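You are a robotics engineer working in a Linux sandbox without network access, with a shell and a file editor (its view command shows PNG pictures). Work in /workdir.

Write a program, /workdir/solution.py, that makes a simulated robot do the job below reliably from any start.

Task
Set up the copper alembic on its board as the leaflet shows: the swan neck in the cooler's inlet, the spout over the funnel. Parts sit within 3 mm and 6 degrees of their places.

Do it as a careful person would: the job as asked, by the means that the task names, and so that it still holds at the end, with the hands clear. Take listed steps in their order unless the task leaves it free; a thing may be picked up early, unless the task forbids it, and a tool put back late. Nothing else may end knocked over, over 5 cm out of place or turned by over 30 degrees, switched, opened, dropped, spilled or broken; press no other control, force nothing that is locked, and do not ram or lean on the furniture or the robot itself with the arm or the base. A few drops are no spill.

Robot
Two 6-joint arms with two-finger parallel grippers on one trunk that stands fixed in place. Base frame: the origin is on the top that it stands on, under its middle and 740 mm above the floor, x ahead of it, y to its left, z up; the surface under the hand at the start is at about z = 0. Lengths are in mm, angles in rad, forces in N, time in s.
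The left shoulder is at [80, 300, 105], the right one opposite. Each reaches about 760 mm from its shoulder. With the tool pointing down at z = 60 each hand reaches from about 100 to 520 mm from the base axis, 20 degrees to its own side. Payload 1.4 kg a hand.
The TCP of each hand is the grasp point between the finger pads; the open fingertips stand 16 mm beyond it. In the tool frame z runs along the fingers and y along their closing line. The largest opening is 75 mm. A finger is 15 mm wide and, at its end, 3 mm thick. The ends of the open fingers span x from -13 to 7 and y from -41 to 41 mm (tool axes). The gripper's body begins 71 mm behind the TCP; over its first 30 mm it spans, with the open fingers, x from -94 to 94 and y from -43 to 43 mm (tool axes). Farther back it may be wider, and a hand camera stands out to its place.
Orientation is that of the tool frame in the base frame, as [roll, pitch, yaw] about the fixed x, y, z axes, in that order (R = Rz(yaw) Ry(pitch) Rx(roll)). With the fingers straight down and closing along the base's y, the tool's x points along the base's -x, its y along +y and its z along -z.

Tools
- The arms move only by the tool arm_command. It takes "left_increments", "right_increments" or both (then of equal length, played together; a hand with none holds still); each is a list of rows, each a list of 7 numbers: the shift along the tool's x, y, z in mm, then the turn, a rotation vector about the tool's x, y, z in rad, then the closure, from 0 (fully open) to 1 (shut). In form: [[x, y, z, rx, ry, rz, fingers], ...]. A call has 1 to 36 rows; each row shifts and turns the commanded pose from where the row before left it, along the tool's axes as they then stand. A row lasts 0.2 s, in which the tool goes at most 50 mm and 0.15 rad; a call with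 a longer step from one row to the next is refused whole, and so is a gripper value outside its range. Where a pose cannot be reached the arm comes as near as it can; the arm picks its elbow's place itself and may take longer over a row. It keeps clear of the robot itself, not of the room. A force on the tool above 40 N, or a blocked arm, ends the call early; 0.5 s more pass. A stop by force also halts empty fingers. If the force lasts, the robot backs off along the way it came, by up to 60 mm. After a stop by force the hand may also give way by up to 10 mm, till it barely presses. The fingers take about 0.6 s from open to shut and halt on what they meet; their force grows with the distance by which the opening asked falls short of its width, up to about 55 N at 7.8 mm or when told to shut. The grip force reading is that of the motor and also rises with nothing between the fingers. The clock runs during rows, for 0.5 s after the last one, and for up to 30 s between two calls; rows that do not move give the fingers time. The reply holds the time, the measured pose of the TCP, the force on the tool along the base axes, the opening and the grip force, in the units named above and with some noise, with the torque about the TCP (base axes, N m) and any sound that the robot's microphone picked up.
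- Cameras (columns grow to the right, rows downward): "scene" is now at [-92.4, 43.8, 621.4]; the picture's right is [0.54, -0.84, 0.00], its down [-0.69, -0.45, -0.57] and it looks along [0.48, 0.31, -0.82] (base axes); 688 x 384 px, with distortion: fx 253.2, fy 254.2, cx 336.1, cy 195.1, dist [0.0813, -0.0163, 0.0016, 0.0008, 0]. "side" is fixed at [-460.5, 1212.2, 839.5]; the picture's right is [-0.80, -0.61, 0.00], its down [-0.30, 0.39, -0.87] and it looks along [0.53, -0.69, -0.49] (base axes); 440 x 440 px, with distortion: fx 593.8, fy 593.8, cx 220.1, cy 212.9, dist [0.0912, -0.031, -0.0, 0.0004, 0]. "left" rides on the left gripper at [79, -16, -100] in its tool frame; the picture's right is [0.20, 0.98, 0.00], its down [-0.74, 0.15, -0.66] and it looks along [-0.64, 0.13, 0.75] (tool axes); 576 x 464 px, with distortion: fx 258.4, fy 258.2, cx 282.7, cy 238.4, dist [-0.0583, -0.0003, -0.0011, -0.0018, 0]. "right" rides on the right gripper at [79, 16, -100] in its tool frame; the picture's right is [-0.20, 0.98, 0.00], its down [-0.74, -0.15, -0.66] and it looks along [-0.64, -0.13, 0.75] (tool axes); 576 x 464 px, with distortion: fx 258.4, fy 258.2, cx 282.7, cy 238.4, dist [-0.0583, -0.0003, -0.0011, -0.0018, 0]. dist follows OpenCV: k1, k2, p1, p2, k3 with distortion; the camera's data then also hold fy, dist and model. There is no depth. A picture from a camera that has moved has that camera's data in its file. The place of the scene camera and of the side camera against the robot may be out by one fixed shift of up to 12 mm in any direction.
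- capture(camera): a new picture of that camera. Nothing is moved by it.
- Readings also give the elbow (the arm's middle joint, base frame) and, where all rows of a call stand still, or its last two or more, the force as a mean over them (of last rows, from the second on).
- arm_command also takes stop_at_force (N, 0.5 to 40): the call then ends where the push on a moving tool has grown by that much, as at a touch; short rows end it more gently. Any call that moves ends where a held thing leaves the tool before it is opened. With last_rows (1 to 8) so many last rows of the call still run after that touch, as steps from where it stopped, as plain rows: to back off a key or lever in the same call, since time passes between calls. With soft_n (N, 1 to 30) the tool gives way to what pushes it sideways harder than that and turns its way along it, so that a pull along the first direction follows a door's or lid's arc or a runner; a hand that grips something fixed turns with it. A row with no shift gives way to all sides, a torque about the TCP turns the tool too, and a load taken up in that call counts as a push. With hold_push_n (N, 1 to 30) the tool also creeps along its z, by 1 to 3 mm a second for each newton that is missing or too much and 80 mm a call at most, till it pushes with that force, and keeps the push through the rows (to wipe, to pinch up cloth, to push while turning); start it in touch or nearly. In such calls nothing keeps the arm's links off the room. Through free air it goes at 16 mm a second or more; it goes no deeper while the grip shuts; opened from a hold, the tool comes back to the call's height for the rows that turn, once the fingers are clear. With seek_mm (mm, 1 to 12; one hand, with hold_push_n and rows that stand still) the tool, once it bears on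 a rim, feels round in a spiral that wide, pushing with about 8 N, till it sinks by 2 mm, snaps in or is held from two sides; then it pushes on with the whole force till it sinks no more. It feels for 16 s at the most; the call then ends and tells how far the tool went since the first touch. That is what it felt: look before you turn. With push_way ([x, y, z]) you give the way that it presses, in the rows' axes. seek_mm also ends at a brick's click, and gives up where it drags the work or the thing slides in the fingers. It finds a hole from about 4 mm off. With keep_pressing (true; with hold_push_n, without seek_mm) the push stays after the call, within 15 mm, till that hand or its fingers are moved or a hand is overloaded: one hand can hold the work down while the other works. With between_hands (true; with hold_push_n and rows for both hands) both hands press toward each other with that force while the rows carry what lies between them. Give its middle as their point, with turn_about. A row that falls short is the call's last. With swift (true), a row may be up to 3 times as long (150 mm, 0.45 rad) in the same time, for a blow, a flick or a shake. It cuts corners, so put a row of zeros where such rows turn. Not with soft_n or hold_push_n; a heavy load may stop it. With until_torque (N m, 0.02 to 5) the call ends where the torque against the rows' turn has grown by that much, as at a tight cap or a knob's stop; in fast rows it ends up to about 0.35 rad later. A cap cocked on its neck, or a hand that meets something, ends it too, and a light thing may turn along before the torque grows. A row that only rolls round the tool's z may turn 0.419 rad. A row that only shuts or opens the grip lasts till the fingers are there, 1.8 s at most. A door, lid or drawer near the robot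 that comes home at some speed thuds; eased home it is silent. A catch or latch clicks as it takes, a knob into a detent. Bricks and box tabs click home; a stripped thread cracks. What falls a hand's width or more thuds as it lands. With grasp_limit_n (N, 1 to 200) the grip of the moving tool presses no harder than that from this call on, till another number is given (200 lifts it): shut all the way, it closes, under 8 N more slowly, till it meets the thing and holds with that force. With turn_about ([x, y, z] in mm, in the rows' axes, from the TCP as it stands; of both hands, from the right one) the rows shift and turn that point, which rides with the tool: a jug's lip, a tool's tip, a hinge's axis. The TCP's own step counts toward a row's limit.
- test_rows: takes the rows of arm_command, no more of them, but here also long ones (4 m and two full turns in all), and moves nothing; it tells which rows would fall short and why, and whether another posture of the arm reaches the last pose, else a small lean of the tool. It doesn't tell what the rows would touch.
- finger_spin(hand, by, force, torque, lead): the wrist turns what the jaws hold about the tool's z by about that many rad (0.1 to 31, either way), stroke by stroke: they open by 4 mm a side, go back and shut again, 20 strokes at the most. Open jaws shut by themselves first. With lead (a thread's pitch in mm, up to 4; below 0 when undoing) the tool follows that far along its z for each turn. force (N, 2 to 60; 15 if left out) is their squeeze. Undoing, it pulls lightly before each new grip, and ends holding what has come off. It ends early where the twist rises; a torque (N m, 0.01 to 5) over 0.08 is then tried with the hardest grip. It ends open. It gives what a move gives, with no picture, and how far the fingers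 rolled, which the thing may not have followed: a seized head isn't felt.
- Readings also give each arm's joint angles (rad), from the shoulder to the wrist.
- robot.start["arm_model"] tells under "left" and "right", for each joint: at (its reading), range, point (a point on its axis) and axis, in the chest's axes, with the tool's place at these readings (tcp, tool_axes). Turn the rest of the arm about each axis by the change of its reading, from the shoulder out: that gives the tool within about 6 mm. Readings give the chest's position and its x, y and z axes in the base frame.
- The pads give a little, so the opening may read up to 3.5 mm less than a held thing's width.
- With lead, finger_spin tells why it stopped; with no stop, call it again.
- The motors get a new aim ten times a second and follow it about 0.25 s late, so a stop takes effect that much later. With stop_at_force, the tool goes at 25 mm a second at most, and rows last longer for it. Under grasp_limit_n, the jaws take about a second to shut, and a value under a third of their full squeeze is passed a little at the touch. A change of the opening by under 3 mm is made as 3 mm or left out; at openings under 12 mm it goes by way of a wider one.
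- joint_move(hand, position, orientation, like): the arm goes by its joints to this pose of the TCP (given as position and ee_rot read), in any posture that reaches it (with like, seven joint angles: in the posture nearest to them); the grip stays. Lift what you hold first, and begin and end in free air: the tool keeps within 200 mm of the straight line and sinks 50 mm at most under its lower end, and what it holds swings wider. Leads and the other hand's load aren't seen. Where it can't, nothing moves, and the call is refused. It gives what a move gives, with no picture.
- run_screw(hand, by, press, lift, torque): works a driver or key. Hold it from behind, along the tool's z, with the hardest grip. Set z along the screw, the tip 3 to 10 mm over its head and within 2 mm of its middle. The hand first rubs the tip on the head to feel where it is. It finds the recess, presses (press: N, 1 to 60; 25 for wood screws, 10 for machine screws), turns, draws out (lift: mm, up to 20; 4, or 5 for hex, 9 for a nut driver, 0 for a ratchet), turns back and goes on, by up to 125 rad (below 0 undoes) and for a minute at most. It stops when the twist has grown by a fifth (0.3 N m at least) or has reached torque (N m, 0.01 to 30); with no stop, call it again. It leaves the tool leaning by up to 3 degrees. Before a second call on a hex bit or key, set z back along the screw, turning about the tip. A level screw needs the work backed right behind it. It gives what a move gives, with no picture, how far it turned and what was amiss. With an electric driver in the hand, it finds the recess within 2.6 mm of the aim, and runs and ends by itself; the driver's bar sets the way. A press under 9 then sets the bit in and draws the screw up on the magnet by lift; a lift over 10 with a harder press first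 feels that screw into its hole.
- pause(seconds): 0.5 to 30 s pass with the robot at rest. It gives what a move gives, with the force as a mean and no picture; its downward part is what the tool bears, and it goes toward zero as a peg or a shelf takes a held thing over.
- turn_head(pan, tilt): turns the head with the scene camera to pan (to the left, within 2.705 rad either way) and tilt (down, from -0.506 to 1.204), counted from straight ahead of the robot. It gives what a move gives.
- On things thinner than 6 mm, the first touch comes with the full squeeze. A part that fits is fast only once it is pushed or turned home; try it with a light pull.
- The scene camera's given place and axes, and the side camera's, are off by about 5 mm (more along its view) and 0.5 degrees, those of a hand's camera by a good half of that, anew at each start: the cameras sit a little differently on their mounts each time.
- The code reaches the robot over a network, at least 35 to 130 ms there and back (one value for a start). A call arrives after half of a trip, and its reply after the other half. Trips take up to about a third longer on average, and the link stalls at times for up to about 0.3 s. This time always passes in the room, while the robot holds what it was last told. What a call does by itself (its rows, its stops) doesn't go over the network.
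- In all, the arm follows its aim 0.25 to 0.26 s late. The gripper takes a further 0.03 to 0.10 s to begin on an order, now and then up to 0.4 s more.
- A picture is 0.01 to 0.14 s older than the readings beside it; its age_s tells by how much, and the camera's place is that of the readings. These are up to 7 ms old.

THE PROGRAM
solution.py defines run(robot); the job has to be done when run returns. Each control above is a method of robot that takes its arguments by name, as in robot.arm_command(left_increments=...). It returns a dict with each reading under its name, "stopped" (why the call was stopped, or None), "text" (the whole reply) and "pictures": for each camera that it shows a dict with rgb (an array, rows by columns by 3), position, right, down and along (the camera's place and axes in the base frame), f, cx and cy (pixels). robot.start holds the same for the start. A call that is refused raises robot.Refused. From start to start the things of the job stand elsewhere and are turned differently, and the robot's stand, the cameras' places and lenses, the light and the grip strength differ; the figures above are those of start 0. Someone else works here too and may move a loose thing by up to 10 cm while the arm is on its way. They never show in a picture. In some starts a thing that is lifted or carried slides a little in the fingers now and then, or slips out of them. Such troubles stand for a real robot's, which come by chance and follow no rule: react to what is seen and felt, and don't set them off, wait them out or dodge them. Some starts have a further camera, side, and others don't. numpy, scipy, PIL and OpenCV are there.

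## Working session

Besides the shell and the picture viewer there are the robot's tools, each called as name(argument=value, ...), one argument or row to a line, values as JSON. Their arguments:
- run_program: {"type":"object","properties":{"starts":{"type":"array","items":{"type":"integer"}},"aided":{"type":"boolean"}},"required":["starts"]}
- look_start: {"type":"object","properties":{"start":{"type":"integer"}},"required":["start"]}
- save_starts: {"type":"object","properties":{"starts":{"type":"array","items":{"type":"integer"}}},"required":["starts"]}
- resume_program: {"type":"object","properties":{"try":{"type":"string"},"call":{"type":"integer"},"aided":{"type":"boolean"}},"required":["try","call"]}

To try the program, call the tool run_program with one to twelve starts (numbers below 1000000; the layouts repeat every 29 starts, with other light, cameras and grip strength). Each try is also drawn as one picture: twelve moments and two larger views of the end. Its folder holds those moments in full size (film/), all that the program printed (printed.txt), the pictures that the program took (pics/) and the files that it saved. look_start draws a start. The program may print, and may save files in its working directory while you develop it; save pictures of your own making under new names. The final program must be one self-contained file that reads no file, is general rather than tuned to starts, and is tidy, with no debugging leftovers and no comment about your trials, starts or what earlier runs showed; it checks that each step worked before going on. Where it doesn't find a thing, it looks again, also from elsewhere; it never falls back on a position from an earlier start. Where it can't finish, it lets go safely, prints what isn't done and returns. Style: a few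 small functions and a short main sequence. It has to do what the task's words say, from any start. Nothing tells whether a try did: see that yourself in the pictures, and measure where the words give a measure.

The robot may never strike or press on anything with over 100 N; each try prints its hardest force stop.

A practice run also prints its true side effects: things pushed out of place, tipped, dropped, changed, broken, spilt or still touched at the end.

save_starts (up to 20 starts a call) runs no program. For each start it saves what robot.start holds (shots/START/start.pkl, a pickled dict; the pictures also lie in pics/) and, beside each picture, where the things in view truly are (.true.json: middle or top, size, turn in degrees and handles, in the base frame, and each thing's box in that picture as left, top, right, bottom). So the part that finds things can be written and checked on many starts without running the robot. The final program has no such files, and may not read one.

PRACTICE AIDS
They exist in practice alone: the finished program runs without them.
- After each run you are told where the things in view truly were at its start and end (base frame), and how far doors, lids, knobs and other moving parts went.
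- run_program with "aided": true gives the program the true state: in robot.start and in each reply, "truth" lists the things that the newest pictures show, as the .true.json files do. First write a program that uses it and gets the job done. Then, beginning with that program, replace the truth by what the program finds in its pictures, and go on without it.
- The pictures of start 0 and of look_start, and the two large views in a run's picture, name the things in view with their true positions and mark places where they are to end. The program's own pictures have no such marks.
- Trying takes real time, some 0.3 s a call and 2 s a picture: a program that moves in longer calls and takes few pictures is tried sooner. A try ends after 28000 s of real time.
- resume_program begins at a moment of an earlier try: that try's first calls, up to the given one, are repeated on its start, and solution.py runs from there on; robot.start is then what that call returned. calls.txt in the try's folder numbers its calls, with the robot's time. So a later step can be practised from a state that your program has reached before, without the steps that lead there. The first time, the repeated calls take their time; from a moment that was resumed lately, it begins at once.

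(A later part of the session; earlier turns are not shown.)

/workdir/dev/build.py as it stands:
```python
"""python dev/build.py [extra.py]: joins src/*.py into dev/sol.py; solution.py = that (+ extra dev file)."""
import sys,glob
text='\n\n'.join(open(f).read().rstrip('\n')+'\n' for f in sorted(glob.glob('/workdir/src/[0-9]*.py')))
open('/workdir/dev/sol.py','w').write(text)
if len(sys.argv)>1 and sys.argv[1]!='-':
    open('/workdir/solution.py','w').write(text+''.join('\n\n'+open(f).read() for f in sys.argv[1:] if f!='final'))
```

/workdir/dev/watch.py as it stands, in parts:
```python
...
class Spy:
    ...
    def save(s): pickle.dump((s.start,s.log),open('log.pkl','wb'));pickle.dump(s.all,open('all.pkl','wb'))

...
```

```bash
cd /workdir; cat > dev/strip.py <<'EOF'
"""python dev/strip.py RUN a b [cols scale]: the program's pictures of calls a..b -> /tmp/a.png"""
import sys,glob,os,re
from PIL import Image,ImageDraw
def sheet(items,cols=4,w=400):
    h=int(w*.8);S=Image.new('RGB',(cols*w,h*((len(items)+cols-1)//cols)))
    for i,f in enumerate(items):
        im=Image.open(f).convert('RGB');im.thumbnail((w,h));ImageDraw.Draw(im).text((4,4),f.split('/')[-3][-3:]+' '+os.path.basename(f),fill='red');S.paste(im,(i%cols*w,i//cols*h))
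    S.save('/tmp/a.png')
items=[]
for arg in sys.argv[1:]:
    run,a,b=arg.split(':')
    caps=[int(l.split()[0]) for l in open(f'/workdir/runs/{run}/calls.txt') if l.split()[-1]=='capture']
    fs=sorted(f for f in glob.glob(f'/workdir/runs/{run}/pics/*.png') if not os.path.basename(f).startswith('000'))
    assert len(fs)==len(caps),(len(fs),len(caps))
    items+=[f for f,c in zip(fs,caps) if int(a)<=c<=int(b)]
print([os.path.basename(f) for f in items]);sheet(items)
EOF
sed -n '203,226p' runs/041_start241/calls.txt | awk '{printf "%s:%s ",$1,$4}'; echo; python dev/strip.py 041_start241:203:215 041_start243:195:207
```

```text
203:turn_head 204:capture 205:arm_command 206:arm_command 207:turn_head 208:capture 209:test_rows 210:capture 211:arm_command 212:capture 213:arm_command 214:turn_head 215:capture 216:turn_head 217:capture 218:turn_head 219:capture 220:turn_head 221:capture 222:arm_command 223:arm_command 224:turn_head 225:capture 226:test_rows 
['228_scene.png', '232_scene.png', '234_left.png', '236_left.png', '239_scene.png', '220_scene.png', '224_scene.png', '226_right.png', '228_right.png', '231_scene.png']
```

View /tmp/a.png

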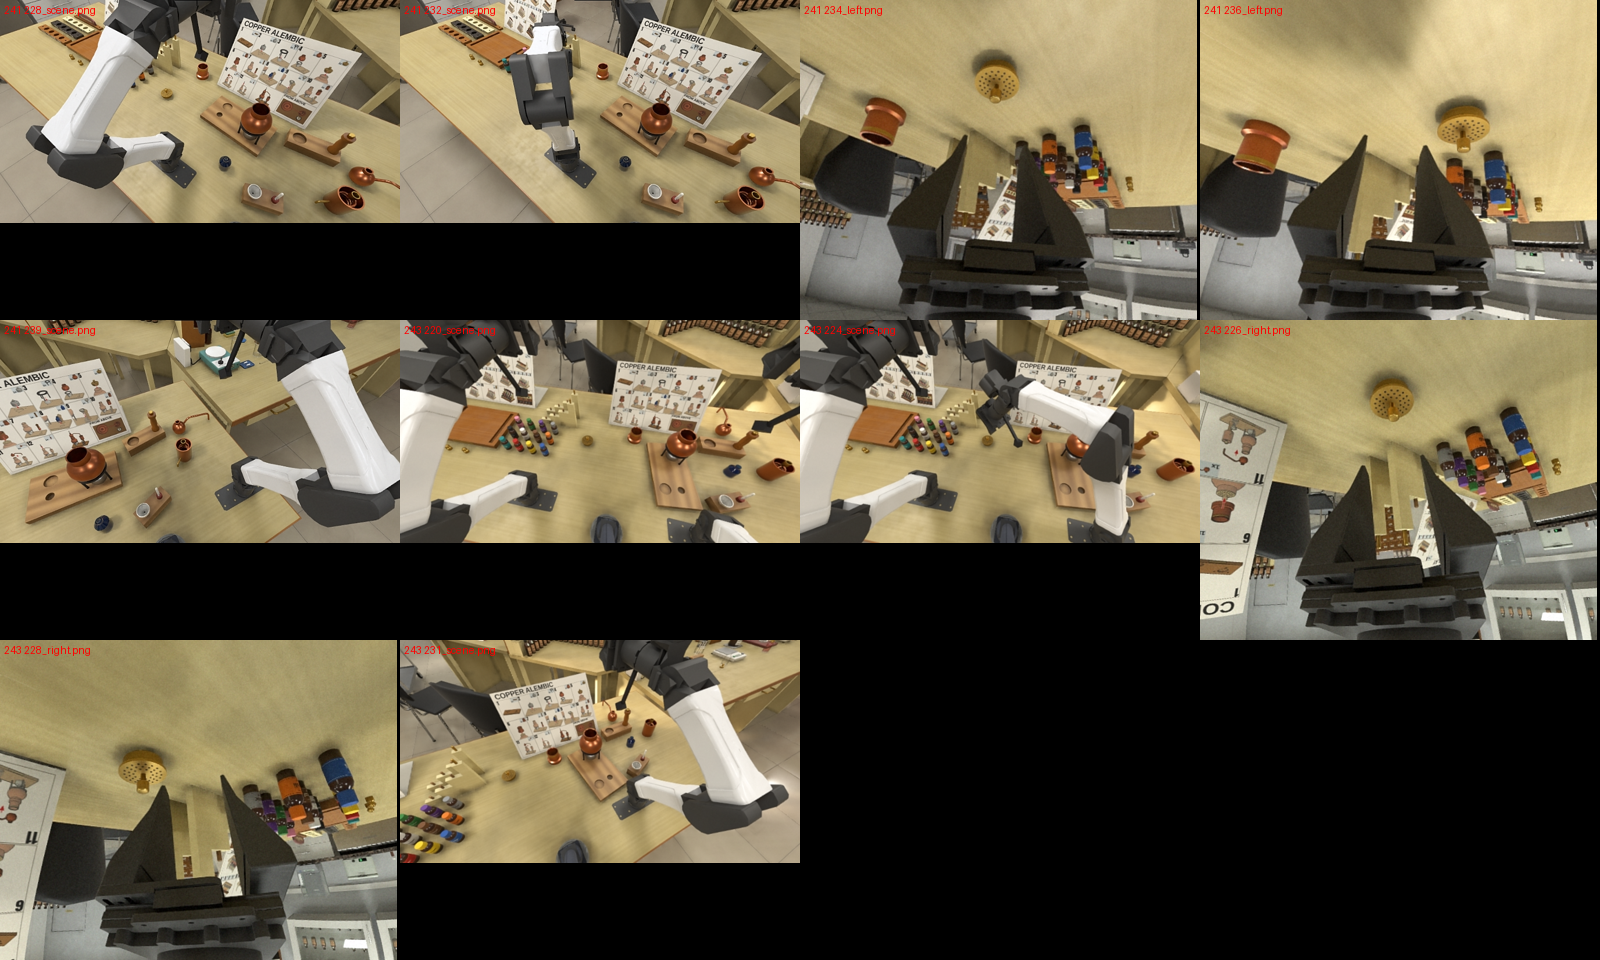

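```bash
cd /workdir; python dev/strip.py 041_start242:482:496 041_start244:238:254
```

```text
['516_scene.png', '520_scene.png', '522_right.png', '525_scene.png', '527_scene.png', '529_scene.png', '269_right.png', '270_left.png', '276_right.png', '277_left.png']
```

View /tmp/a.png

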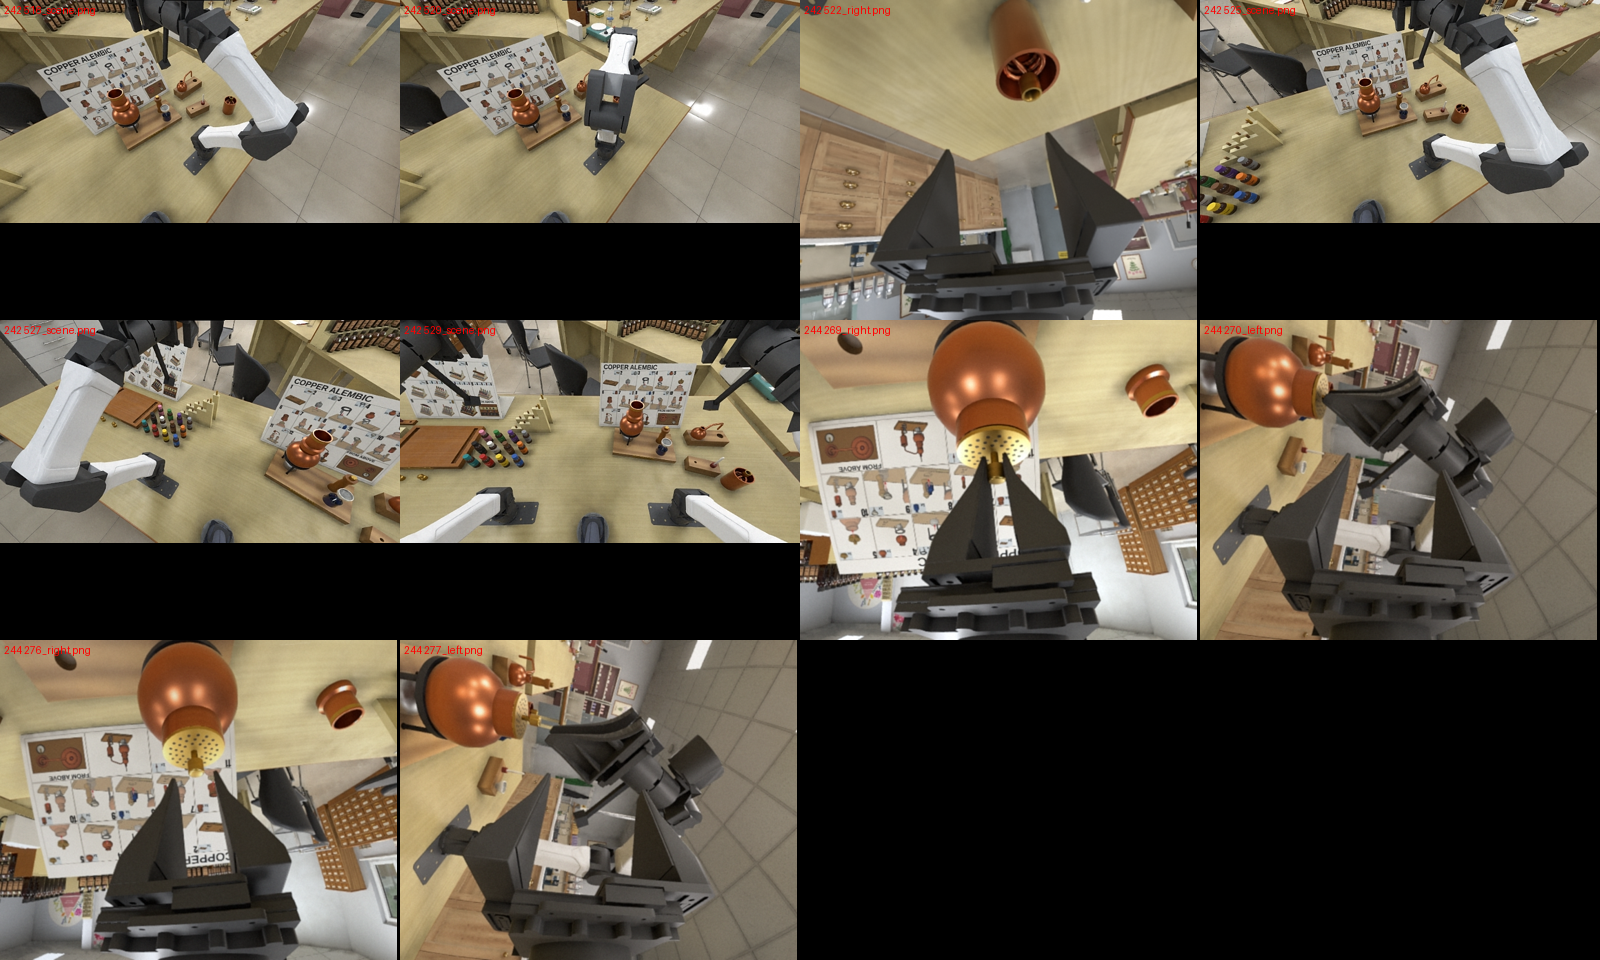

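run_program(
  starts=[245,246,247,248,249],
  aided=false,
)

```text
start 245: the program ran to its end; ended at 1302 s after 723 calls; force stops 0; side effects: none; picture: runs/042_start245/film.png
truly, at the start (base frame, mm): still board middle [259.0, 207.0, 12.0], turned 97.0 degrees; spirit burner middle [405.0, 349.0, 26.0], turned 129.0 degrees; burner tripod middle [289.0, 440.0, 40.0], turned -118.0 degrees; copper pot middle [93.0, 545.0, 46.0], turned 134.0 degrees; herb sieve middle [497.0, 528.0, 21.0], turned -76.0 degrees; herb column middle [354.0, 630.0, 31.0], turned 125.0 degrees; cooler pillar middle [373.0, -99.0, 84.0], turned -85.0 degrees; receiver bottle middle [266.0, -4.0, 30.0], turned -125.0 degrees; small funnel middle [137.0, 14.0, 42.0], turned -60.0 degrees; coil cooler middle [184.0, -154.0, 50.0], turned -79.0 degrees; swan neck helmet middle [467.0, -266.0, 30.0], turned -77.0 degrees; still thermometer middle [167.0, -38.0, 58.0], turned -60.0 degrees; leaflet middle [591.0, 158.0, 133.0], turned -90.0 degrees; helmet rest middle [369.0, -44.0, 20.0], turned -85.0 degrees; glass rest middle [152.0, -12.0, 20.0], turned -60.0 degrees; stepped side middle [430.0, 715.0, 92.0], turned 180.0 degrees
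truly, at the end (base frame, mm): still board middle [259.0, 207.0, 12.0], turned 97.0 degrees; spirit burner middle [248.0, 136.0, 41.0], turned -125.0 degrees; burner tripod middle [248.0, 135.0, 51.0], turned 97.0 degrees; copper pot middle [249.0, 135.0, 129.0], turned 9.0 degrees; herb column middle [248.0, 135.0, 197.0], turned 73.0 degrees; cooler pillar middle [229.0, 278.0, 67.0], turned -4.0 degrees; receiver bottle middle [286.0, 287.0, 45.0], turned -86.0 degrees; small funnel middle [286.0, 287.0, 77.0], turned 18.0 degrees; coil cooler middle [245.0, 280.0, 163.0], turned 99.0 degrees; swan neck helmet middle [240.0, 194.0, 240.0], turned 97.0 degrees; still thermometer middle [248.0, 135.0, 298.0], turned -22.0 degrees
tripod: the tripod is not seen
The alembic is set up.

start 246: the program ran to its end; ended at 1254 s after 786 calls; force stops 0; side effects: none; picture: runs/042_start246/film.png
truly, at the start (base frame, mm): still board middle [391.0, 61.0, 12.0], turned 92.0 degrees; spirit burner middle [172.0, 77.0, 26.0], turned -29.0 degrees; burner tripod middle [336.0, 296.0, 40.0], turned -87.0 degrees; copper pot middle [230.0, 431.0, 46.0], turned -161.0 degrees; herb sieve middle [533.0, 369.0, 21.0], turned -147.0 degrees; herb column middle [196.0, 281.0, 31.0], turned -66.0 degrees; cooler pillar middle [445.0, -293.0, 85.0], turned -72.0 degrees; receiver bottle middle [444.0, -362.0, 30.0], turned 42.0 degrees; small funnel middle [147.0, -133.0, 42.0], turned -92.0 degrees; coil cooler middle [305.0, -266.0, 50.0], turned -51.0 degrees; swan neck helmet middle [549.0, -206.0, 46.0], turned -6.0 degrees; still thermometer middle [145.0, -193.0, 58.0], turned -92.0 degrees; helmet rest middle [436.0, -234.0, 20.0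], turned -86.0 degrees; stepped side middle [430.0, 565.0, 92.0], turned 180.0 degrees; stepped side middle [495.0, 565.0, 92.0], turned 180.0 degrees; essence phial middle [369.0, 565.0, 38.0], turned -90.0 degrees
truly, at the end (base frame, mm): still board middle [391.0, 61.0, 12.0], turned 92.0 degrees; spirit burner middle [373.0, -10.0, 41.0], turned -8.0 degrees; burner tripod middle [373.0, -10.0, 51.0], turned -148.0 degrees; copper pot middle [374.0, -10.0, 129.0], turned 101.0 degrees; herb column middle [373.0, -9.0, 197.0], turned -145.0 degrees; cooler pillar middle [369.0, 135.0, 67.0], turned -14.0 degrees; receiver bottle middle [425.0, 136.0, 45.0], turned -137.0 degrees; coil cooler middle [385.0, 135.0, 163.0], turned 92.0 degrees; swan neck helmet middle [372.0, 51.0, 240.0], turned 91.0 degrees; still thermometer middle [373.0, -8.0, 298.0], turned -47.0 degrees; helmet rest middle [435.0, -234.0, 20.0], turned -85.0 degrees
The alembic is set up.

start 247: the program ran to its end; ended at 1230 s after 704 calls; force stops 0; side effects: none; picture: runs/042_start247/film.png
truly, at the start (base frame, mm): still board middle [293.0, -206.0, 12.0], turned -5.0 degrees; spirit burner middle [48.0, -88.0, 26.0], turned -83.0 degrees; burner tripod middle [247.0, 23.0, 40.0], turned -117.0 degrees; copper pot middle [174.0, 164.0, 46.0], turned 81.0 degrees; herb sieve middle [486.0, 120.0, 21.0], turned 61.0 degrees; herb column middle [380.0, 54.0, 31.0], turned -47.0 degrees; cooler pillar middle [314.0, -480.0, 84.0], turned -102.0 degrees; receiver bottle middle [76.0, -440.0, 30.0], turned 9.0 degrees; small funnel middle [201.0, -366.0, 42.0], turned -88.0 degrees; coil cooler middle [121.0, -615.0, 50.0], turned -52.0 degrees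; swan neck helmet middle [492.0, -656.0, 30.0], turned -38.0 degrees; still thermometer middle [204.0, -426.0, 58.0], turned -88.0 degrees; stepped side middle [430.0, 315.0, 92.0], turned 180.0 degrees; essence phial middle [369.0, 315.0, 38.0], turned -90.0 degrees; stepped side middle [495.0, 315.0, 92.0], turned 180.0 degrees; essence phial middle [307.0, 315.0, 38.0], turned -90.0 degrees
truly, at the end (base frame, mm): still board middle [293.0, -206.0, 12.0], turned -5.0 degrees; spirit burner middle [225.0, -180.0, 41.0], turned 72.0 degrees; burner tripod middle [225.0, -179.0, 51.0], turned -125.0 degrees; copper pot middle [225.0, -179.0, 129.0], turned 0.0 degrees; herb column middle [225.0, -180.0, 197.0], turned -62.0 degrees; cooler pillar middle [369.0, -193.0, 67.0], turned -28.0 degrees; receiver bottle middle [364.0, -250.0, 45.0], turned 15.0 degrees; small funnel middle [364.0, -250.0, 77.0], turned 24.0 degrees; coil cooler middle [367.0, -209.0, 163.0], turned -5.0 degrees; swan neck helmet middle [285.0, -185.0, 240.0], turned -5.0 degrees; still thermometer middle [225.0, -179.0, 298.0], turned 23.0 degrees; stepped side middle [430.0, 315.0, 92.0], turned 180.0 degrees; essence phial middle [307.0, 315.0, 38.0], turned -90.0 degrees; essence phial middle [369.0, 315.0, 38.0], turned -90.0 degrees; essence phial middle [307.0, 375.0, 38.0], turned -90.0 degrees; essence phial middle [369.0, 375.0, 38.0], turned -90.0 degrees
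pot: the pot is not seen
The alembic is set up.

start 248: the program ran to its end; ended at 1445 s after 817 calls; force stops 0; side effects: none; picture: runs/042_start248/film.png
truly, at the start (base frame, mm): still board middle [341.0, -289.0, 12.0], turned -97.0 degrees; spirit burner middle [587.0, 55.0, 26.0], turned 11.0 degrees; burner tripod middle [293.0, -56.0, 40.0], turned -97.0 degrees; copper pot middle [169.0, 37.0, 46.0], turned 177.0 degrees; herb sieve middle [366.0, 91.0, 21.0], turned 86.0 degrees; herb column middle [409.0, -70.0, 31.0], turned -89.0 degrees; cooler pillar middle [368.0, -611.0, 84.0], turned -93.0 degrees; receiver bottle middle [113.0, -481.0, 30.0], turned 109.0 degrees; small funnel middle [225.0, -531.0, 42.0], turned -109.0 degrees; coil cooler middle [140.0, -712.0, 50.0], turned 14.0 degrees; swan neck helmet middle [515.0, -602.0, 30.0], turned 14.0 degrees; still thermometer middle [205.0, -587.0, 58.0], turned -109.0 degrees; essence phial middle [369.0, 275.0, 38.0], turned -90.0 degrees; essence phial middle [369.0, 335.0, 38.0], turned -90.0 degrees; essence phial middle [369.0, 215.0, 38.0], turned -90.0 degrees; essence phial middle [307.0, 275.0, 38.0], turned -90.0 degrees
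truly, at the end (base frame, mm): still board middle [341.0, -289.0, 12.0], turned -97.0 degrees; spirit burner middle [368.0, -223.0, 41.0], turned 4.0 degrees; burner tripod middle [369.0, -222.0, 51.0], turned -97.0 degrees; copper pot middle [370.0, -221.0, 129.0], turned 120.0 degrees; herb sieve middle [370.0, -222.0, 180.0], turned 69.0 degrees; herb column middle [369.0, -221.0, 197.0], turned -117.0 degrees; cooler pillar middle [352.0, -366.0, 67.0], turned -69.0 degrees; receiver bottle middle [295.0, -359.0, 45.0], turned -172.0 degrees; small funnel middle [296.0, -359.0, 77.0], turned -77.0 degrees; coil cooler middle [335.0, -364.0, 163.0], turned -96.0 degrees; swan neck helmet middle [362.0, -282.0, 240.0], turned -97.0 degrees; still thermometer middle [369.0, -222.0, 298.0], turned -37.0 degrees; essence phial middle [307.0, 275.0, 38.0], turned -90.0 degrees; essence phial middle [369.0, 275.0, 38.0], turned -90.0 degrees; essence phial middle [369.0, 335.0, 38.0], turned -90.0 degrees; stepped side middle [430.0, 215.0, 92.0], turned 180.0 degrees
pot: the column is not seen
The alembic is set up.

start 249: the program ran to its end; ended at 1299 s after 805 calls; force stops 0; side effects: none; picture: runs/042_start249/film.png
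truly, at the start (base frame, mm): still board middle [381.0, 44.0, 12.0], turned -87.0 degrees; spirit burner middle [148.0, 53.0, 26.0], turned -167.0 degrees; burner tripod middle [195.0, 204.0, 40.0], turned 93.0 degrees; copper pot middle [229.0, 356.0, 46.0], turned 177.0 degrees; herb sieve middle [409.0, 294.0, 21.0], turned 8.0 degrees; herb column middle [539.0, 267.0, 31.0], turned -167.0 degrees; cooler pillar middle [386.0, -349.0, 84.0], turned -82.0 degrees; receiver bottle middle [401.0, -422.0, 30.0], turned 140.0 degrees; small funnel middle [191.0, -244.0, 42.0], turned -80.0 degrees; coil cooler middle [283.0, -316.0, 50.0], turned 1.0 degrees; swan neck helmet middle [530.0, -381.0, 30.0], turned -81.0 degrees; still thermometer middle [201.0, -303.0, 58.0], turned -80.0 degrees; helmet rest middle [379.0, -294.0, 20.0], turned -82.0 degrees; stepped side middle [430.0, 465.0, 92.0], turned 180.0 degrees; stepped side middle [495.0, 465.0, 92.0], turned 180.0 degrees; essence phial middle [369.0, 465.0, 38.0], turned -90.0 degrees
truly, at the end (base frame, mm): still board middle [381.0, 44.0, 12.0], turned -87.0 degrees; spirit burner middle [398.0, 114.0, 41.0], turned 165.0 degrees; burner tripod middle [398.0, 115.0, 51.0], turned 33.0 degrees; copper pot middle [399.0, 115.0, 129.0], turned 100.0 degrees; herb column middle [399.0, 115.0, 197.0], turned 166.0 degrees; cooler pillar middle [404.0, -29.0, 67.0], turned -37.0 degrees; receiver bottle middle [346.0, -32.0, 45.0], turned -108.0 degrees; small funnel middle [347.0, -32.0, 77.0], turned -37.0 degrees; coil cooler middle [388.0, -30.0, 163.0], turned -87.0 degrees; swan neck helmet middle [401.0, 56.0, 240.0], turned -87.0 degrees; still thermometer middle [399.0, 115.0, 298.0],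 turned -16.0 degrees; helmet rest middle [379.0, -294.0, 20.0], turned -82.0 degrees; glass rest middle [196.0, -273.0, 20.0], turned -80.0 degrees
The alembic is set up.
```

```bash
cd /workdir; cat >> dev/ends.txt <<'EOF'
245|259 207 97|248 136 41|248 135 51 97|249 135 129||248 135 197|229 278 67|286 287 45|286 287 77|245 280 163 99|240 194 240 97|248 135 298
246|391 61 92|373 -10 41|373 -10 51 -148|374 -10 129||373 -9 197|369 135 67|425 136 45||385 135 163 92|372 51 240 91|373 -8 298
247|293 -206 -5|225 -180 41|225 -179 51 -125|225 -179 129||225 -180 197|369 -193 67|364 -250 45|364 -250 77|367 -209 163 -5|285 -185 240 -5|225 -179 298
248|341 -289 -97|368 -223 41|369 -222 51 -97|370 -221 129|370 -222 180|369 -221 197|352 -366 67|295 -359 45|296 -359 77|335 -364 163 -96|362 -282 240 -97|369 -222 298
249|381 44 -87|398 114 41|398 115 51 33|399 115 129||399 115 197|404 -29 67|346 -32 45|347 -32 77|388 -30 163 -87|401 56 240 -87|399 115 298
EOF
python dev/measure.py 245; for s in 245 246 247 248 249; do echo == $s; cat runs/042_start$s/printed.txt; grep -n turn_head runs/042_start$s/calls.txt | awk -F'[: ]' '{printf "%s ",$2}'; echo; done
```

```text
245 worst cooler 1.6 mm turns {'tripod': 0.0, 'cooler': 2.0, 'helmet': 0.0} missing ['sieve']
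246 worst thermometer 1.7 mm turns {'tripod': 0.0, 'cooler': 0.0, 'helmet': -1.0} missing ['sieve', 'funnel']
247 worst cooler 1.3 mm turns {'tripod': 0.0, 'cooler': 0.0, 'helmet': 0.0} missing ['sieve']
248 worst burner 1.7 mm turns {'tripod': 0.0, 'cooler': 1.0, 'helmet': 0.0} missing []
249 worst bottle 2.1 mm turns {'tripod': 0.0, 'cooler': 0.0, 'helmet': 0.0} missing ['sieve']
== 245
tripod: the tripod is not seen
The alembic is set up.
3 5 7 39 43 91 95 102 104 106 108 112 184 188 233 237 293 297 336 340 372 377 420 425 468 472 517 521 571 575 667 672 
== 246
The alembic is set up.
3 5 7 31 35 87 91 149 153 225 229 297 303 354 358 412 416 460 464 506 510 562 566 600 606 658 662 725 730 
== 247
pot: the pot is not seen
The alembic is set up.
5 7 9 37 41 88 92 132 136 143 145 147 149 153 200 205 265 270 312 316 367 372 420 424 473 477 521 525 573 577 649 655 
== 248
pot: the column is not seen
The alembic is set up.
3 5 7 45 50 114 118 178 180 182 184 186 190 238 242 290 294 350 354 399 403 457 461 506 510 557 561 619 623 669 674 763 767 
== 249
The alembic is set up.
4 6 8 44 48 103 107 190 194 244 248 292 296 363 367 436 440 506 511 582 586 639 643 727 732 
```

View /workdir/runs/042_start246/film.png

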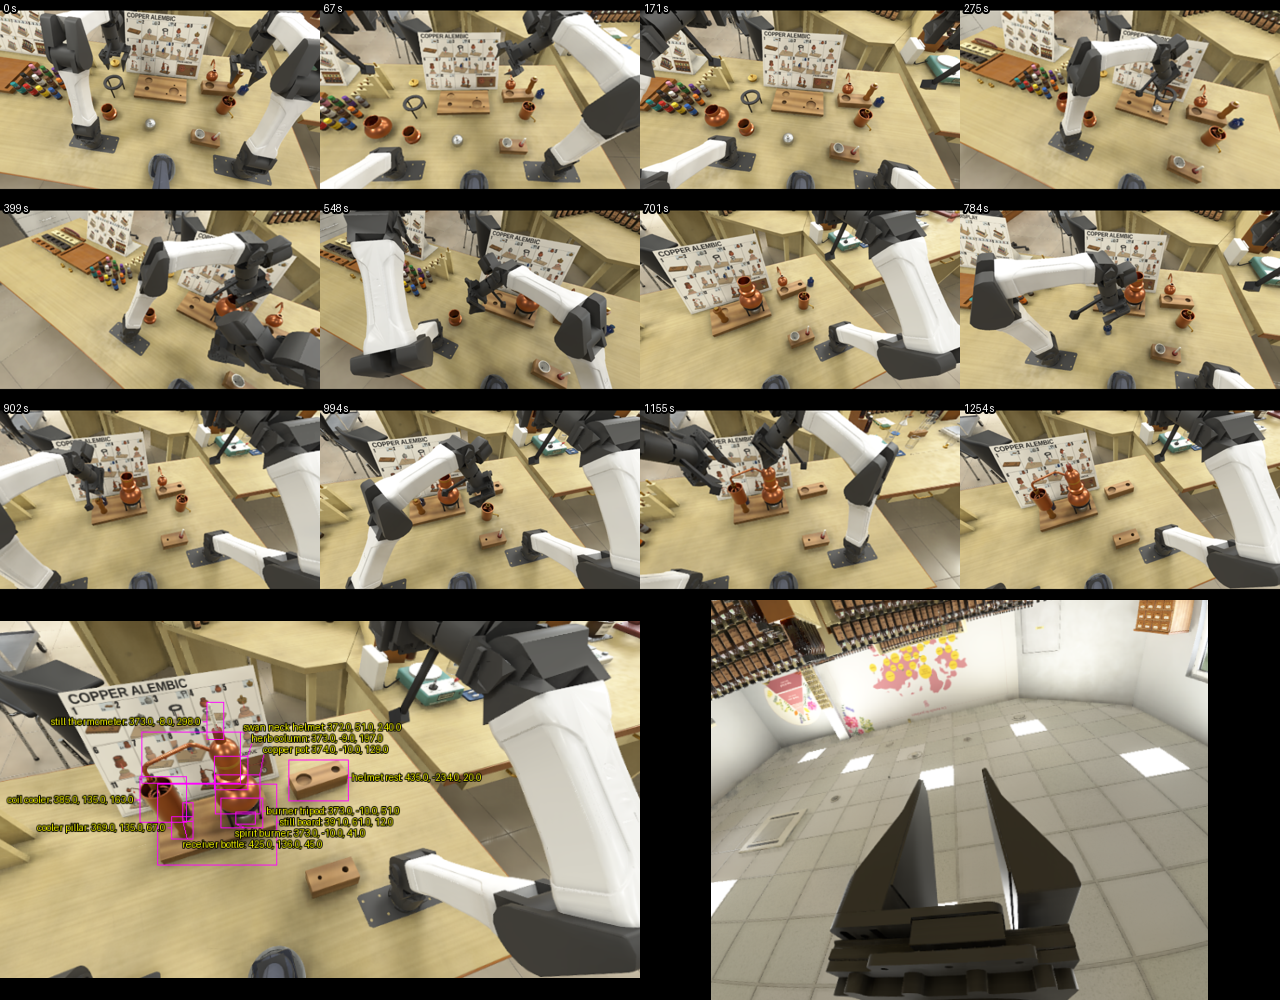

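```bash
cd /workdir; python dev/strip.py 042_start246:650:657 042_start246:780:786 042_start245:286:292 042_start246:347:353 042_start247:258:264 042_start249:285:291
```

```text
['688_left.png', '689_right.png', '693_left.png', '822_left.png', '823_right.png', '311_left.png', '312_right.png', '381_right.png', '382_left.png', '288_left.png', '314_left.png', '315_right.png']
```

View /tmp/a.png

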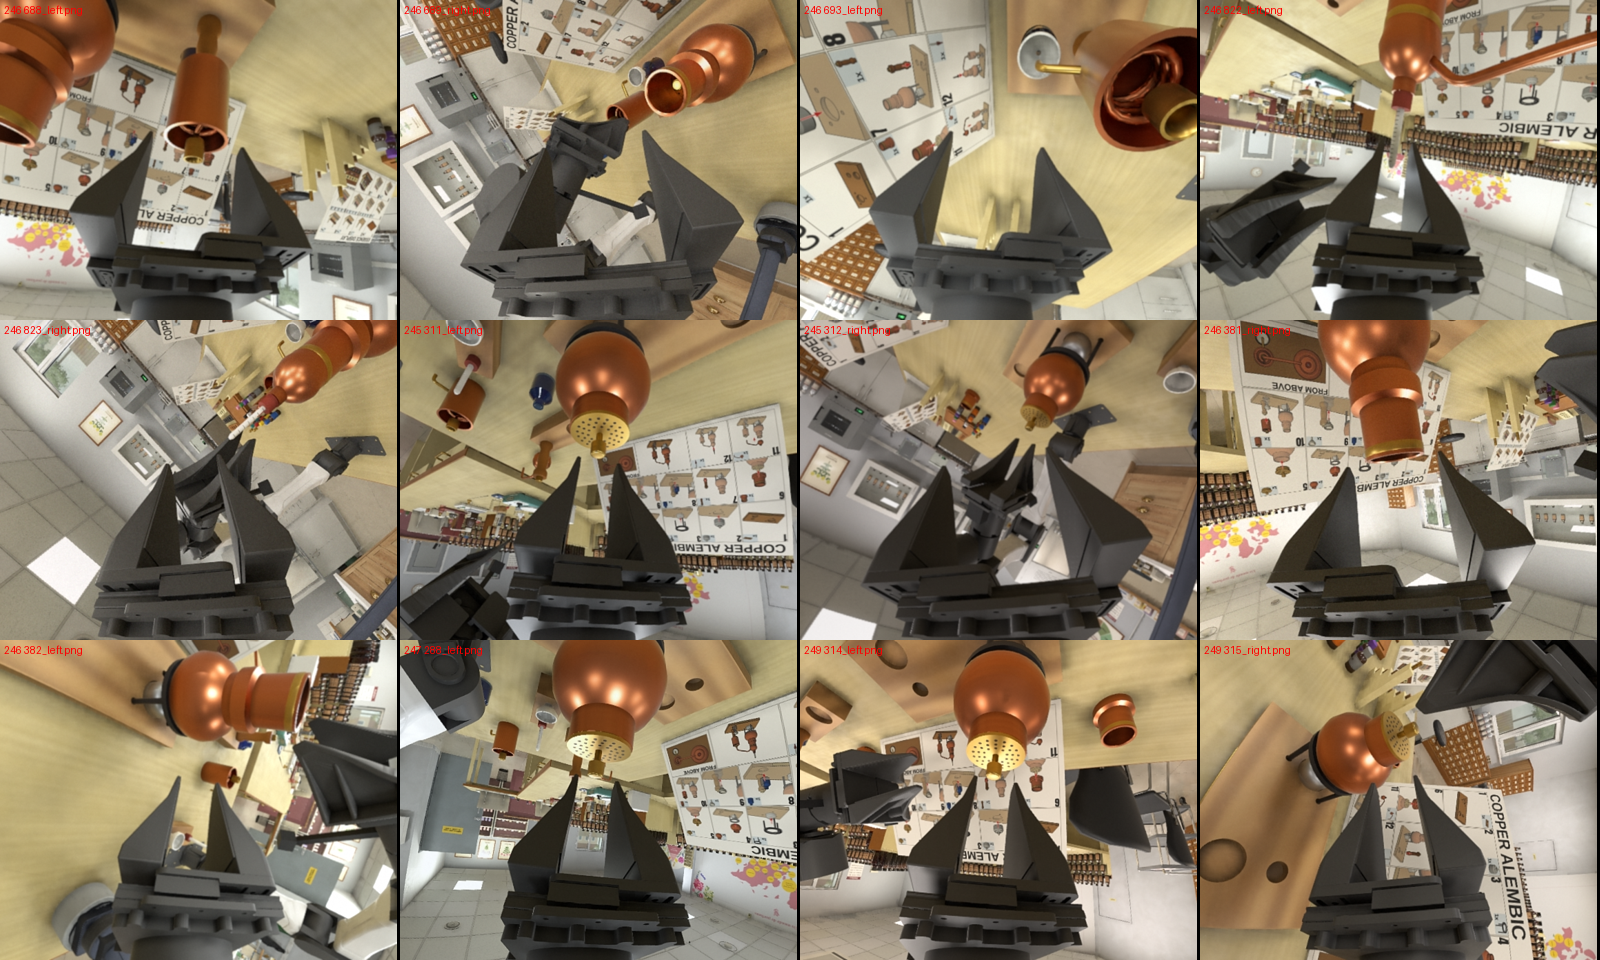

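```bash
cd /workdir; python dev/strip.py 042_start245:91:101 042_start247:132:142 042_start248:114:119 042_start248:178:179
```

```text
['107_scene.png', '111_scene.png', '113_left.png', '115_left.png', '154_scene.png', '158_scene.png', '160_right.png', '162_right.png', '133_scene.png', '137_scene.png', '201_scene.png']
```

View /tmp/a.png

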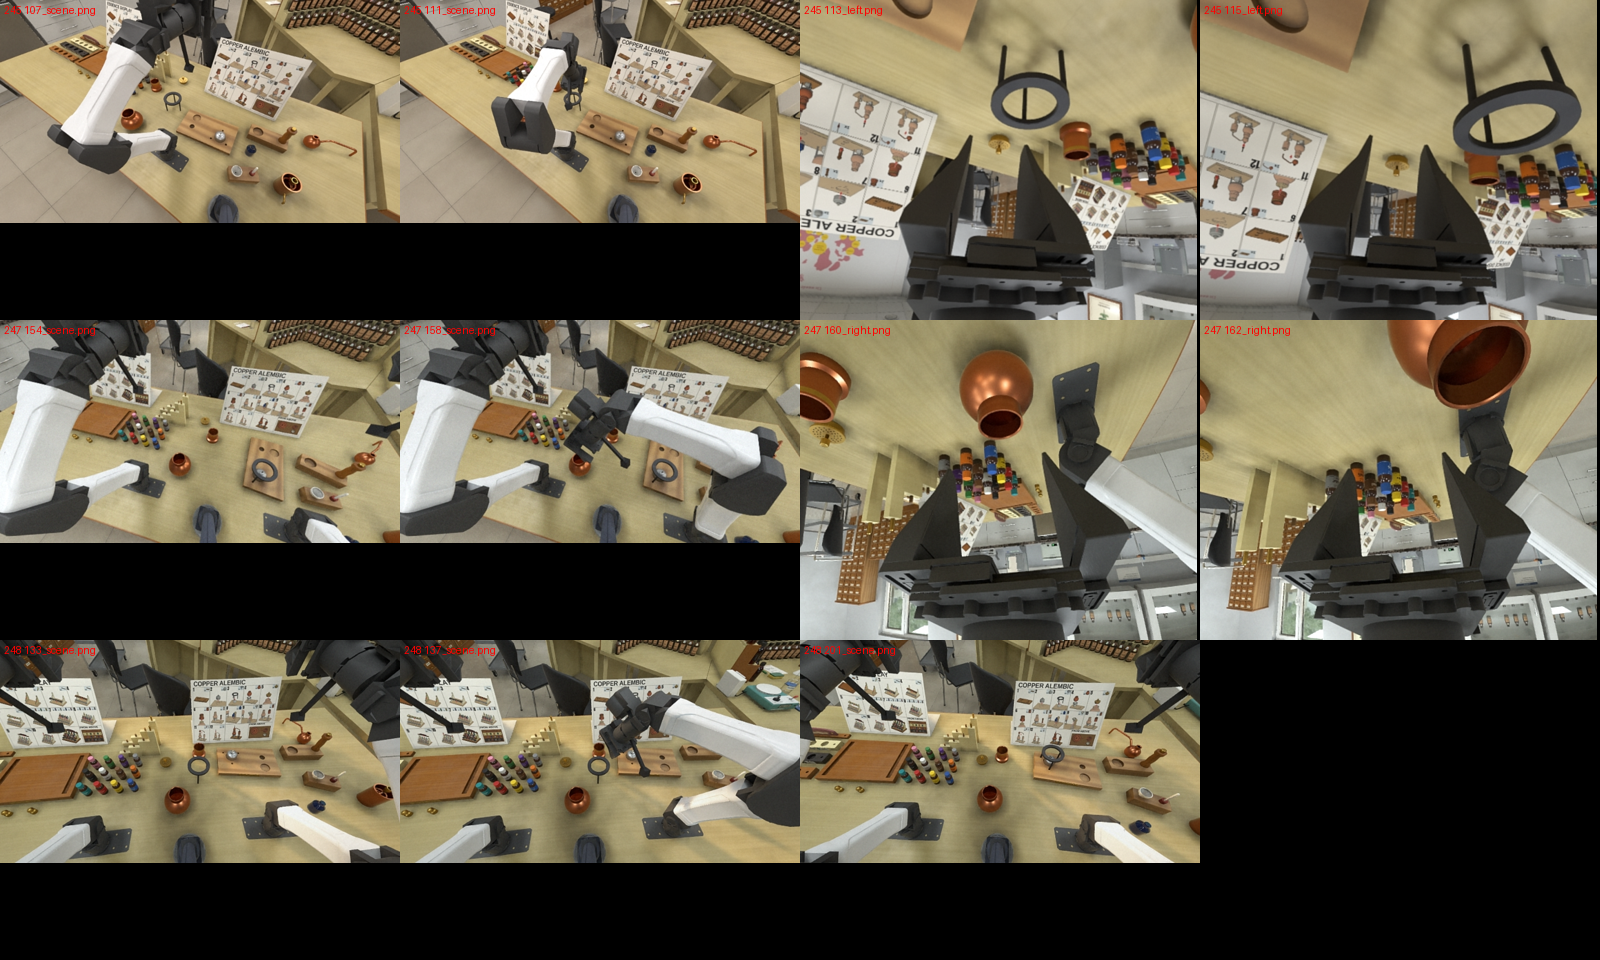

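```bash
cd /workdir; cp solution.py dev/final_v7j.py; cp -r src dev/src_v7j; python dev/build.py dev/watch.py; rm -rf runs/01[4-9]_* runs/02*
```

```text
(no output)
```

run_program(
  starts=[250,251,252,253,254],
  aided=true,
)

```text
start 250: the program ran to its end; ended at 1233 s after 832 calls; force stops 0; side effects: none; picture: runs/043_start250/film.png
truly, at the start (base frame, mm): still board middle [307.0, 222.0, 12.0], turned -100.0 degrees; spirit burner middle [342.0, 607.0, 26.0], turned 108.0 degrees; burner tripod middle [356.0, 489.0, 40.0], turned -44.0 degrees; copper pot middle [164.0, 582.0, 46.0], turned -90.0 degrees; herb sieve middle [193.0, 441.0, 21.0], turned -56.0 degrees; herb column middle [527.0, 504.0, 31.0], turned -25.0 degrees; cooler pillar middle [394.0, -111.0, 84.0], turned -95.0 degrees; receiver bottle middle [138.0, 136.0, 30.0], turned -6.0 degrees; small funnel middle [142.0, -11.0, 42.0], turned -98.0 degrees; coil cooler middle [211.0, -240.0, 50.0], turned 4.0 degrees; swan neck helmet middle [582.0, -59.0, 30.0], turned 20.0 degrees; still thermometer middle [133.0, -70.0, 58.0], turned -98.0 degrees; leaflet middle [567.0, 230.0, 133.0], turned -91.0 degrees; helmet rest middle [398.0, -56.0, 20.0], turned -95.0 degrees; glass rest middle [137.0, -41.0, 20.0], turned -98.0 degrees; stepped side middle [430.0, 715.0, 92.0], turned 180.0 degrees
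truly, at the end (base frame, mm): still board middle [307.0, 222.0, 12.0], turned -100.0 degrees; spirit burner middle [339.0, 287.0, 41.0], turned 17.0 degrees; burner tripod middle [338.0, 287.0, 51.0], turned -100.0 degrees; copper pot middle [339.0, 288.0, 129.0], turned -161.0 degrees; herb column middle [338.0, 288.0, 197.0], turned 6.0 degrees; cooler pillar middle [313.0, 144.0, 67.0], turned -61.0 degrees; receiver bottle middle [256.0, 155.0, 45.0], turned -17.0 degrees; small funnel middle [257.0, 155.0, 77.0], turned -60.0 degrees; coil cooler middle [297.0, 147.0, 163.0], turned -100.0 degrees; swan neck helmet middle [328.0, 228.0, 240.0], turned -100.0 degrees; still thermometer middle [338.0, 287.0, 298.0], turned 1.0 degrees; leaflet middle [567.0, 230.0, 133.0], turned -91.0 degrees
The alembic is set up.
calls 832 pics 194 1051s cpu 307 359 MB

start 251: the program ran to its end; ended at 1150 s after 791 calls; force stops 0; side effects: none; picture: runs/043_start251/film.png
truly, at the start (base frame, mm): still board middle [373.0, -78.0, 12.0], turned 93.0 degrees; spirit burner middle [121.0, 117.0, 26.0], turned 128.0 degrees; burner tripod middle [354.0, 133.0, 40.0], turned -89.0 degrees; copper pot middle [270.0, 255.0, 46.0], turned -174.0 degrees; herb sieve middle [252.0, 109.0, 21.0], turned -12.0 degrees; herb column middle [498.0, 220.0, 31.0], turned -59.0 degrees; cooler pillar middle [412.0, -409.0, 84.0], turned -94.0 degrees; receiver bottle middle [299.0, -526.0, 30.0], turned 26.0 degrees; small funnel middle [315.0, -326.0, 42.0], turned -124.0 degrees; coil cooler middle [185.0, -90.0, 50.0], turned 141.0 degrees; swan neck helmet middle [440.0, -365.0, 52.0], turned -69.0 degrees; still thermometer middle [281.0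, -376.0, 58.0], turned -124.0 degrees; helmet rest middle [415.0, -354.0, 20.0], turned -94.0 degrees; glass rest middle [298.0, -351.0, 20.0], turned -124.0 degrees; stepped side middle [430.0, 415.0, 92.0], turned 180.0 degrees; stepped side middle [495.0, 415.0, 92.0], turned 180.0 degrees
truly, at the end (base frame, mm): still board middle [373.0, -78.0, 12.0], turned 93.0 degrees; spirit burner middle [357.0, -149.0, 41.0], turned 61.0 degrees; burner tripod middle [357.0, -149.0, 51.0], turned -146.0 degrees; copper pot middle [356.0, -150.0, 129.0], turned 151.0 degrees; herb column middle [357.0, -148.0, 197.0], turned -96.0 degrees; cooler pillar middle [348.0, -4.0, 67.0], turned -27.0 degrees; receiver bottle middle [405.0, -1.0, 45.0], turned 80.0 degrees; small funnel middle [405.0, -1.0, 77.0], turned -77.0 degrees; coil cooler middle [363.0, -4.0, 163.0], turned 94.0 degrees; swan neck helmet middle [353.0, -89.0, 240.0], turned 93.0 degrees; still thermometer middle [356.0, -149.0, 298.0], turned -44.0 degrees; stepped side middle [430.0, 415.0, 92.0], turned 180.0 degrees
The alembic is set up.
calls 791 pics 192 1031s cpu 267 338 MB

start 252: the program ran to its end; ended at 1027 s after 687 calls; force stops 0; side effects: none; picture: runs/043_start252/film.png
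truly, at the start (base frame, mm): still board middle [302.0, 200.0, 12.0], turned -105.0 degrees; spirit burner middle [134.0, 426.0, 26.0], turned -169.0 degrees; burner tripod middle [301.0, 469.0, 40.0], turned -84.0 degrees; copper pot middle [189.0, 624.0, 46.0], turned -4.0 degrees; herb sieve middle [310.0, 606.0, 21.0], turned 90.0 degrees; herb column middle [451.0, 550.0, 31.0], turned -84.0 degrees; cooler pillar middle [436.0, -131.0, 84.0], turned -92.0 degrees; receiver bottle middle [133.0, 34.0, 30.0], turned 62.0 degrees; small funnel middle [269.0, -13.0, 42.0], turned -67.0 degrees; coil cooler middle [27.0, 115.0, 50.0], turned -56.0 degrees; swan neck helmet middle [368.0, -280.0, 30.0], turned -57.0 degrees; still thermometer middle [292.0, -68.0, 58.0], turned -67.0 degrees; leaflet middle [595.0, 281.0, 133.0], turned -87.0 degrees; helmet rest middle [438.0, -76.0, 20.0], turned -92.0 degrees; glass rest middle [281.0, -40.0, 20.0], turned -67.0 degrees; stepped side middle [430.0, 715.0, 92.0], turned 180.0 degrees
truly, at the end (base frame, mm): still board middle [302.0, 200.0, 12.0], turned -105.0 degrees; spirit burner middle [339.0, 263.0, 41.0], turned 106.0 degrees; burner tripod middle [338.0, 263.0, 51.0], turned -105.0 degrees; copper pot middle [339.0, 263.0, 129.0], turned -78.0 degrees; herb sieve middle [339.0, 263.0, 180.0], turned 35.0 degrees; herb column middle [339.0, 263.0, 197.0], turned -168.0 degrees; cooler pillar middle [302.0, 123.0, 67.0], turned -64.0 degrees; receiver bottle middle [246.0, 138.0, 45.0], turned 108.0 degrees; small funnel middle [246.0, 138.0, 77.0], turned -55.0 degrees; coil cooler middle [286.0, 127.0, 163.0], turned -107.0 degrees; swan neck helmet middle [324.0, 205.0, 240.0], turned -105.0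 degrees; still thermometer middle [339.0, 263.0, 298.0], turned -15.0 degrees
burner: the tripod is not seen
The alembic is set up.
calls 687 pics 175 942s cpu 256 327 MB

start 253: the program ran to its end; ended at 1141 s after 698 calls; force stops 0; side effects: none; picture: runs/043_start253/film.png
truly, at the start (base frame, mm): still board middle [317.0, -300.0, 12.0], turned 10.0 degrees; spirit burner middle [59.0, -134.0, 26.0], turned 115.0 degrees; burner tripod middle [306.0, -119.0, 40.0], turned -78.0 degrees; copper pot middle [150.0, 49.0, 46.0], turned -97.0 degrees; herb sieve middle [332.0, 47.0, 21.0], turned -155.0 degrees; herb column middle [438.0, -61.0, 31.0], turned 25.0 degrees; cooler pillar middle [434.0, -647.0, 84.0], turned -91.0 degrees; receiver bottle middle [55.0, -497.0, 30.0], turned 126.0 degrees; small funnel middle [224.0, -528.0, 42.0], turned -69.0 degrees; coil cooler middle [344.0, -549.0, 50.0], turned 12.0 degrees; swan neck helmet middle [460.0, -603.0, 52.0], turned -66.0 degrees; still thermometer middle [246.0, -584.0, 58.0], turned -69.0 degrees; essence phial middle [369.0, 275.0, 38.0], turned -90.0 degrees; essence phial middle [369.0, 335.0, 38.0], turned -90.0 degrees; essence phial middle [369.0, 215.0, 38.0], turned -90.0 degrees; essence phial middle [307.0, 275.0, 38.0], turned -90.0 degrees
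truly, at the end (base frame, mm): still board middle [317.0, -300.0, 12.0], turned 10.0 degrees; spirit burner middle [245.0, -293.0, 41.0], turned 76.0 degrees; burner tripod middle [245.0, -294.0, 51.0], turned -110.0 degrees; copper pot middle [245.0, -294.0, 129.0], turned -167.0 degrees; herb sieve middle [245.0, -293.0, 180.0], turned 155.0 degrees; herb column middle [245.0, -293.0, 197.0], turned -4.0 degrees; cooler pillar middle [388.0, -267.0, 67.0], turned -71.0 degrees; receiver bottle middle [398.0, -323.0, 45.0], turned -147.0 degrees; small funnel middle [398.0, -323.0, 77.0], turned -79.0 degrees; coil cooler middle [390.0, -282.0, 163.0], turned 11.0 degrees; swan neck helmet middle [304.0, -281.0, 240.0], turned 11.0 degrees; still thermometer middle [244.0, -293.0, 298.0], turned -12.0 degrees; essence phial middle [307.0, 275.0, 38.0], turned -90.0 degrees; essence phial middle [369.0, 275.0, 38.0], turned -90.0 degrees; essence phial middle [307.0, 335.0, 38.0], turned -90.0 degrees; essence phial middle [369.0, 335.0, 38.0], turned -90.0 degrees
The alembic is set up.
calls 698 pics 184 1004s cpu 282 390 MB

start 254: the program ran to its end; ended at 1049 s after 690 calls; force stops 0; side effects: none; picture: runs/043_start254/film.png
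truly, at the start (base frame, mm): still board middle [339.0, 93.0, 12.0], turned -92.0 degrees; spirit burner middle [184.0, 257.0, 26.0], turned -150.0 degrees; burner tripod middle [321.0, 371.0, 40.0], turned -98.0 degrees; copper pot middle [88.0, 487.0, 46.0], turned 56.0 degrees; herb sieve middle [255.0, 493.0, 21.0], turned 48.0 degrees; herb column middle [582.0, 448.0, 31.0], turned -85.0 degrees; cooler pillar middle [410.0, -203.0, 84.0], turned -84.0 degrees; receiver bottle middle [117.0, 106.0, 30.0], turned -77.0 degrees; small funnel middle [181.0, -51.0, 42.0], turned -75.0 degrees; coil cooler middle [329.0, -318.0, 50.0], turned -91.0 degrees; swan neck helmet middle [494.0, -298.0, 30.0], turned -87.0 degrees; still thermometer middle [196.0, -109.0, 58.0], turned -75.0 degrees; helmet rest middle [404.0, -149.0, 20.0], turned -84.0 degrees; stepped side middle [430.0, 615.0, 92.0], turned 180.0 degrees; stepped side middle [495.0, 615.0, 92.0], turned 180.0 degrees; glass rest middle [188.0, -80.0, 20.0], turned -75.0 degrees
truly, at the end (base frame, mm): still board middle [339.0, 93.0, 12.0], turned -92.0 degrees; spirit burner middle [361.0, 162.0, 41.0], turned -92.0 degrees; burner tripod middle [361.0, 162.0, 51.0], turned -92.0 degrees; copper pot middle [362.0, 163.0, 129.0], turned -85.0 degrees; herb sieve middle [361.0, 162.0, 180.0], turned -24.0 degrees; herb column middle [361.0, 162.0, 197.0], turned -127.0 degrees; cooler pillar middle [356.0, 17.0, 67.0], turned -52.0 degrees; receiver bottle middle [299.0, 19.0, 45.0], turned -43.0 degrees; small funnel middle [300.0, 19.0, 77.0], turned -31.0 degrees; coil cooler middle [340.0, 18.0, 163.0], turned -92.0 degrees; swan neck helmet middle [359.0, 102.0, 240.0], turned -92.0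 degrees; still thermometer middle [361.0, 162.0, 298.0], turned -34.0 degrees
The alembic is set up.
calls 690 pics 169 976s cpu 281 324 MB
```

```bash
cd /workdir; for s in 250 251 252 253 254; do echo == $s; grep -E 'recover|handover|seated\?|lay down|in hand' runs/043_start$s/trace.txt | cut -c1-110; done
```

```text
== 250
== 251
== 252
-- recover the tripod is not seen call 33 pic 12
== 253
== 254
```

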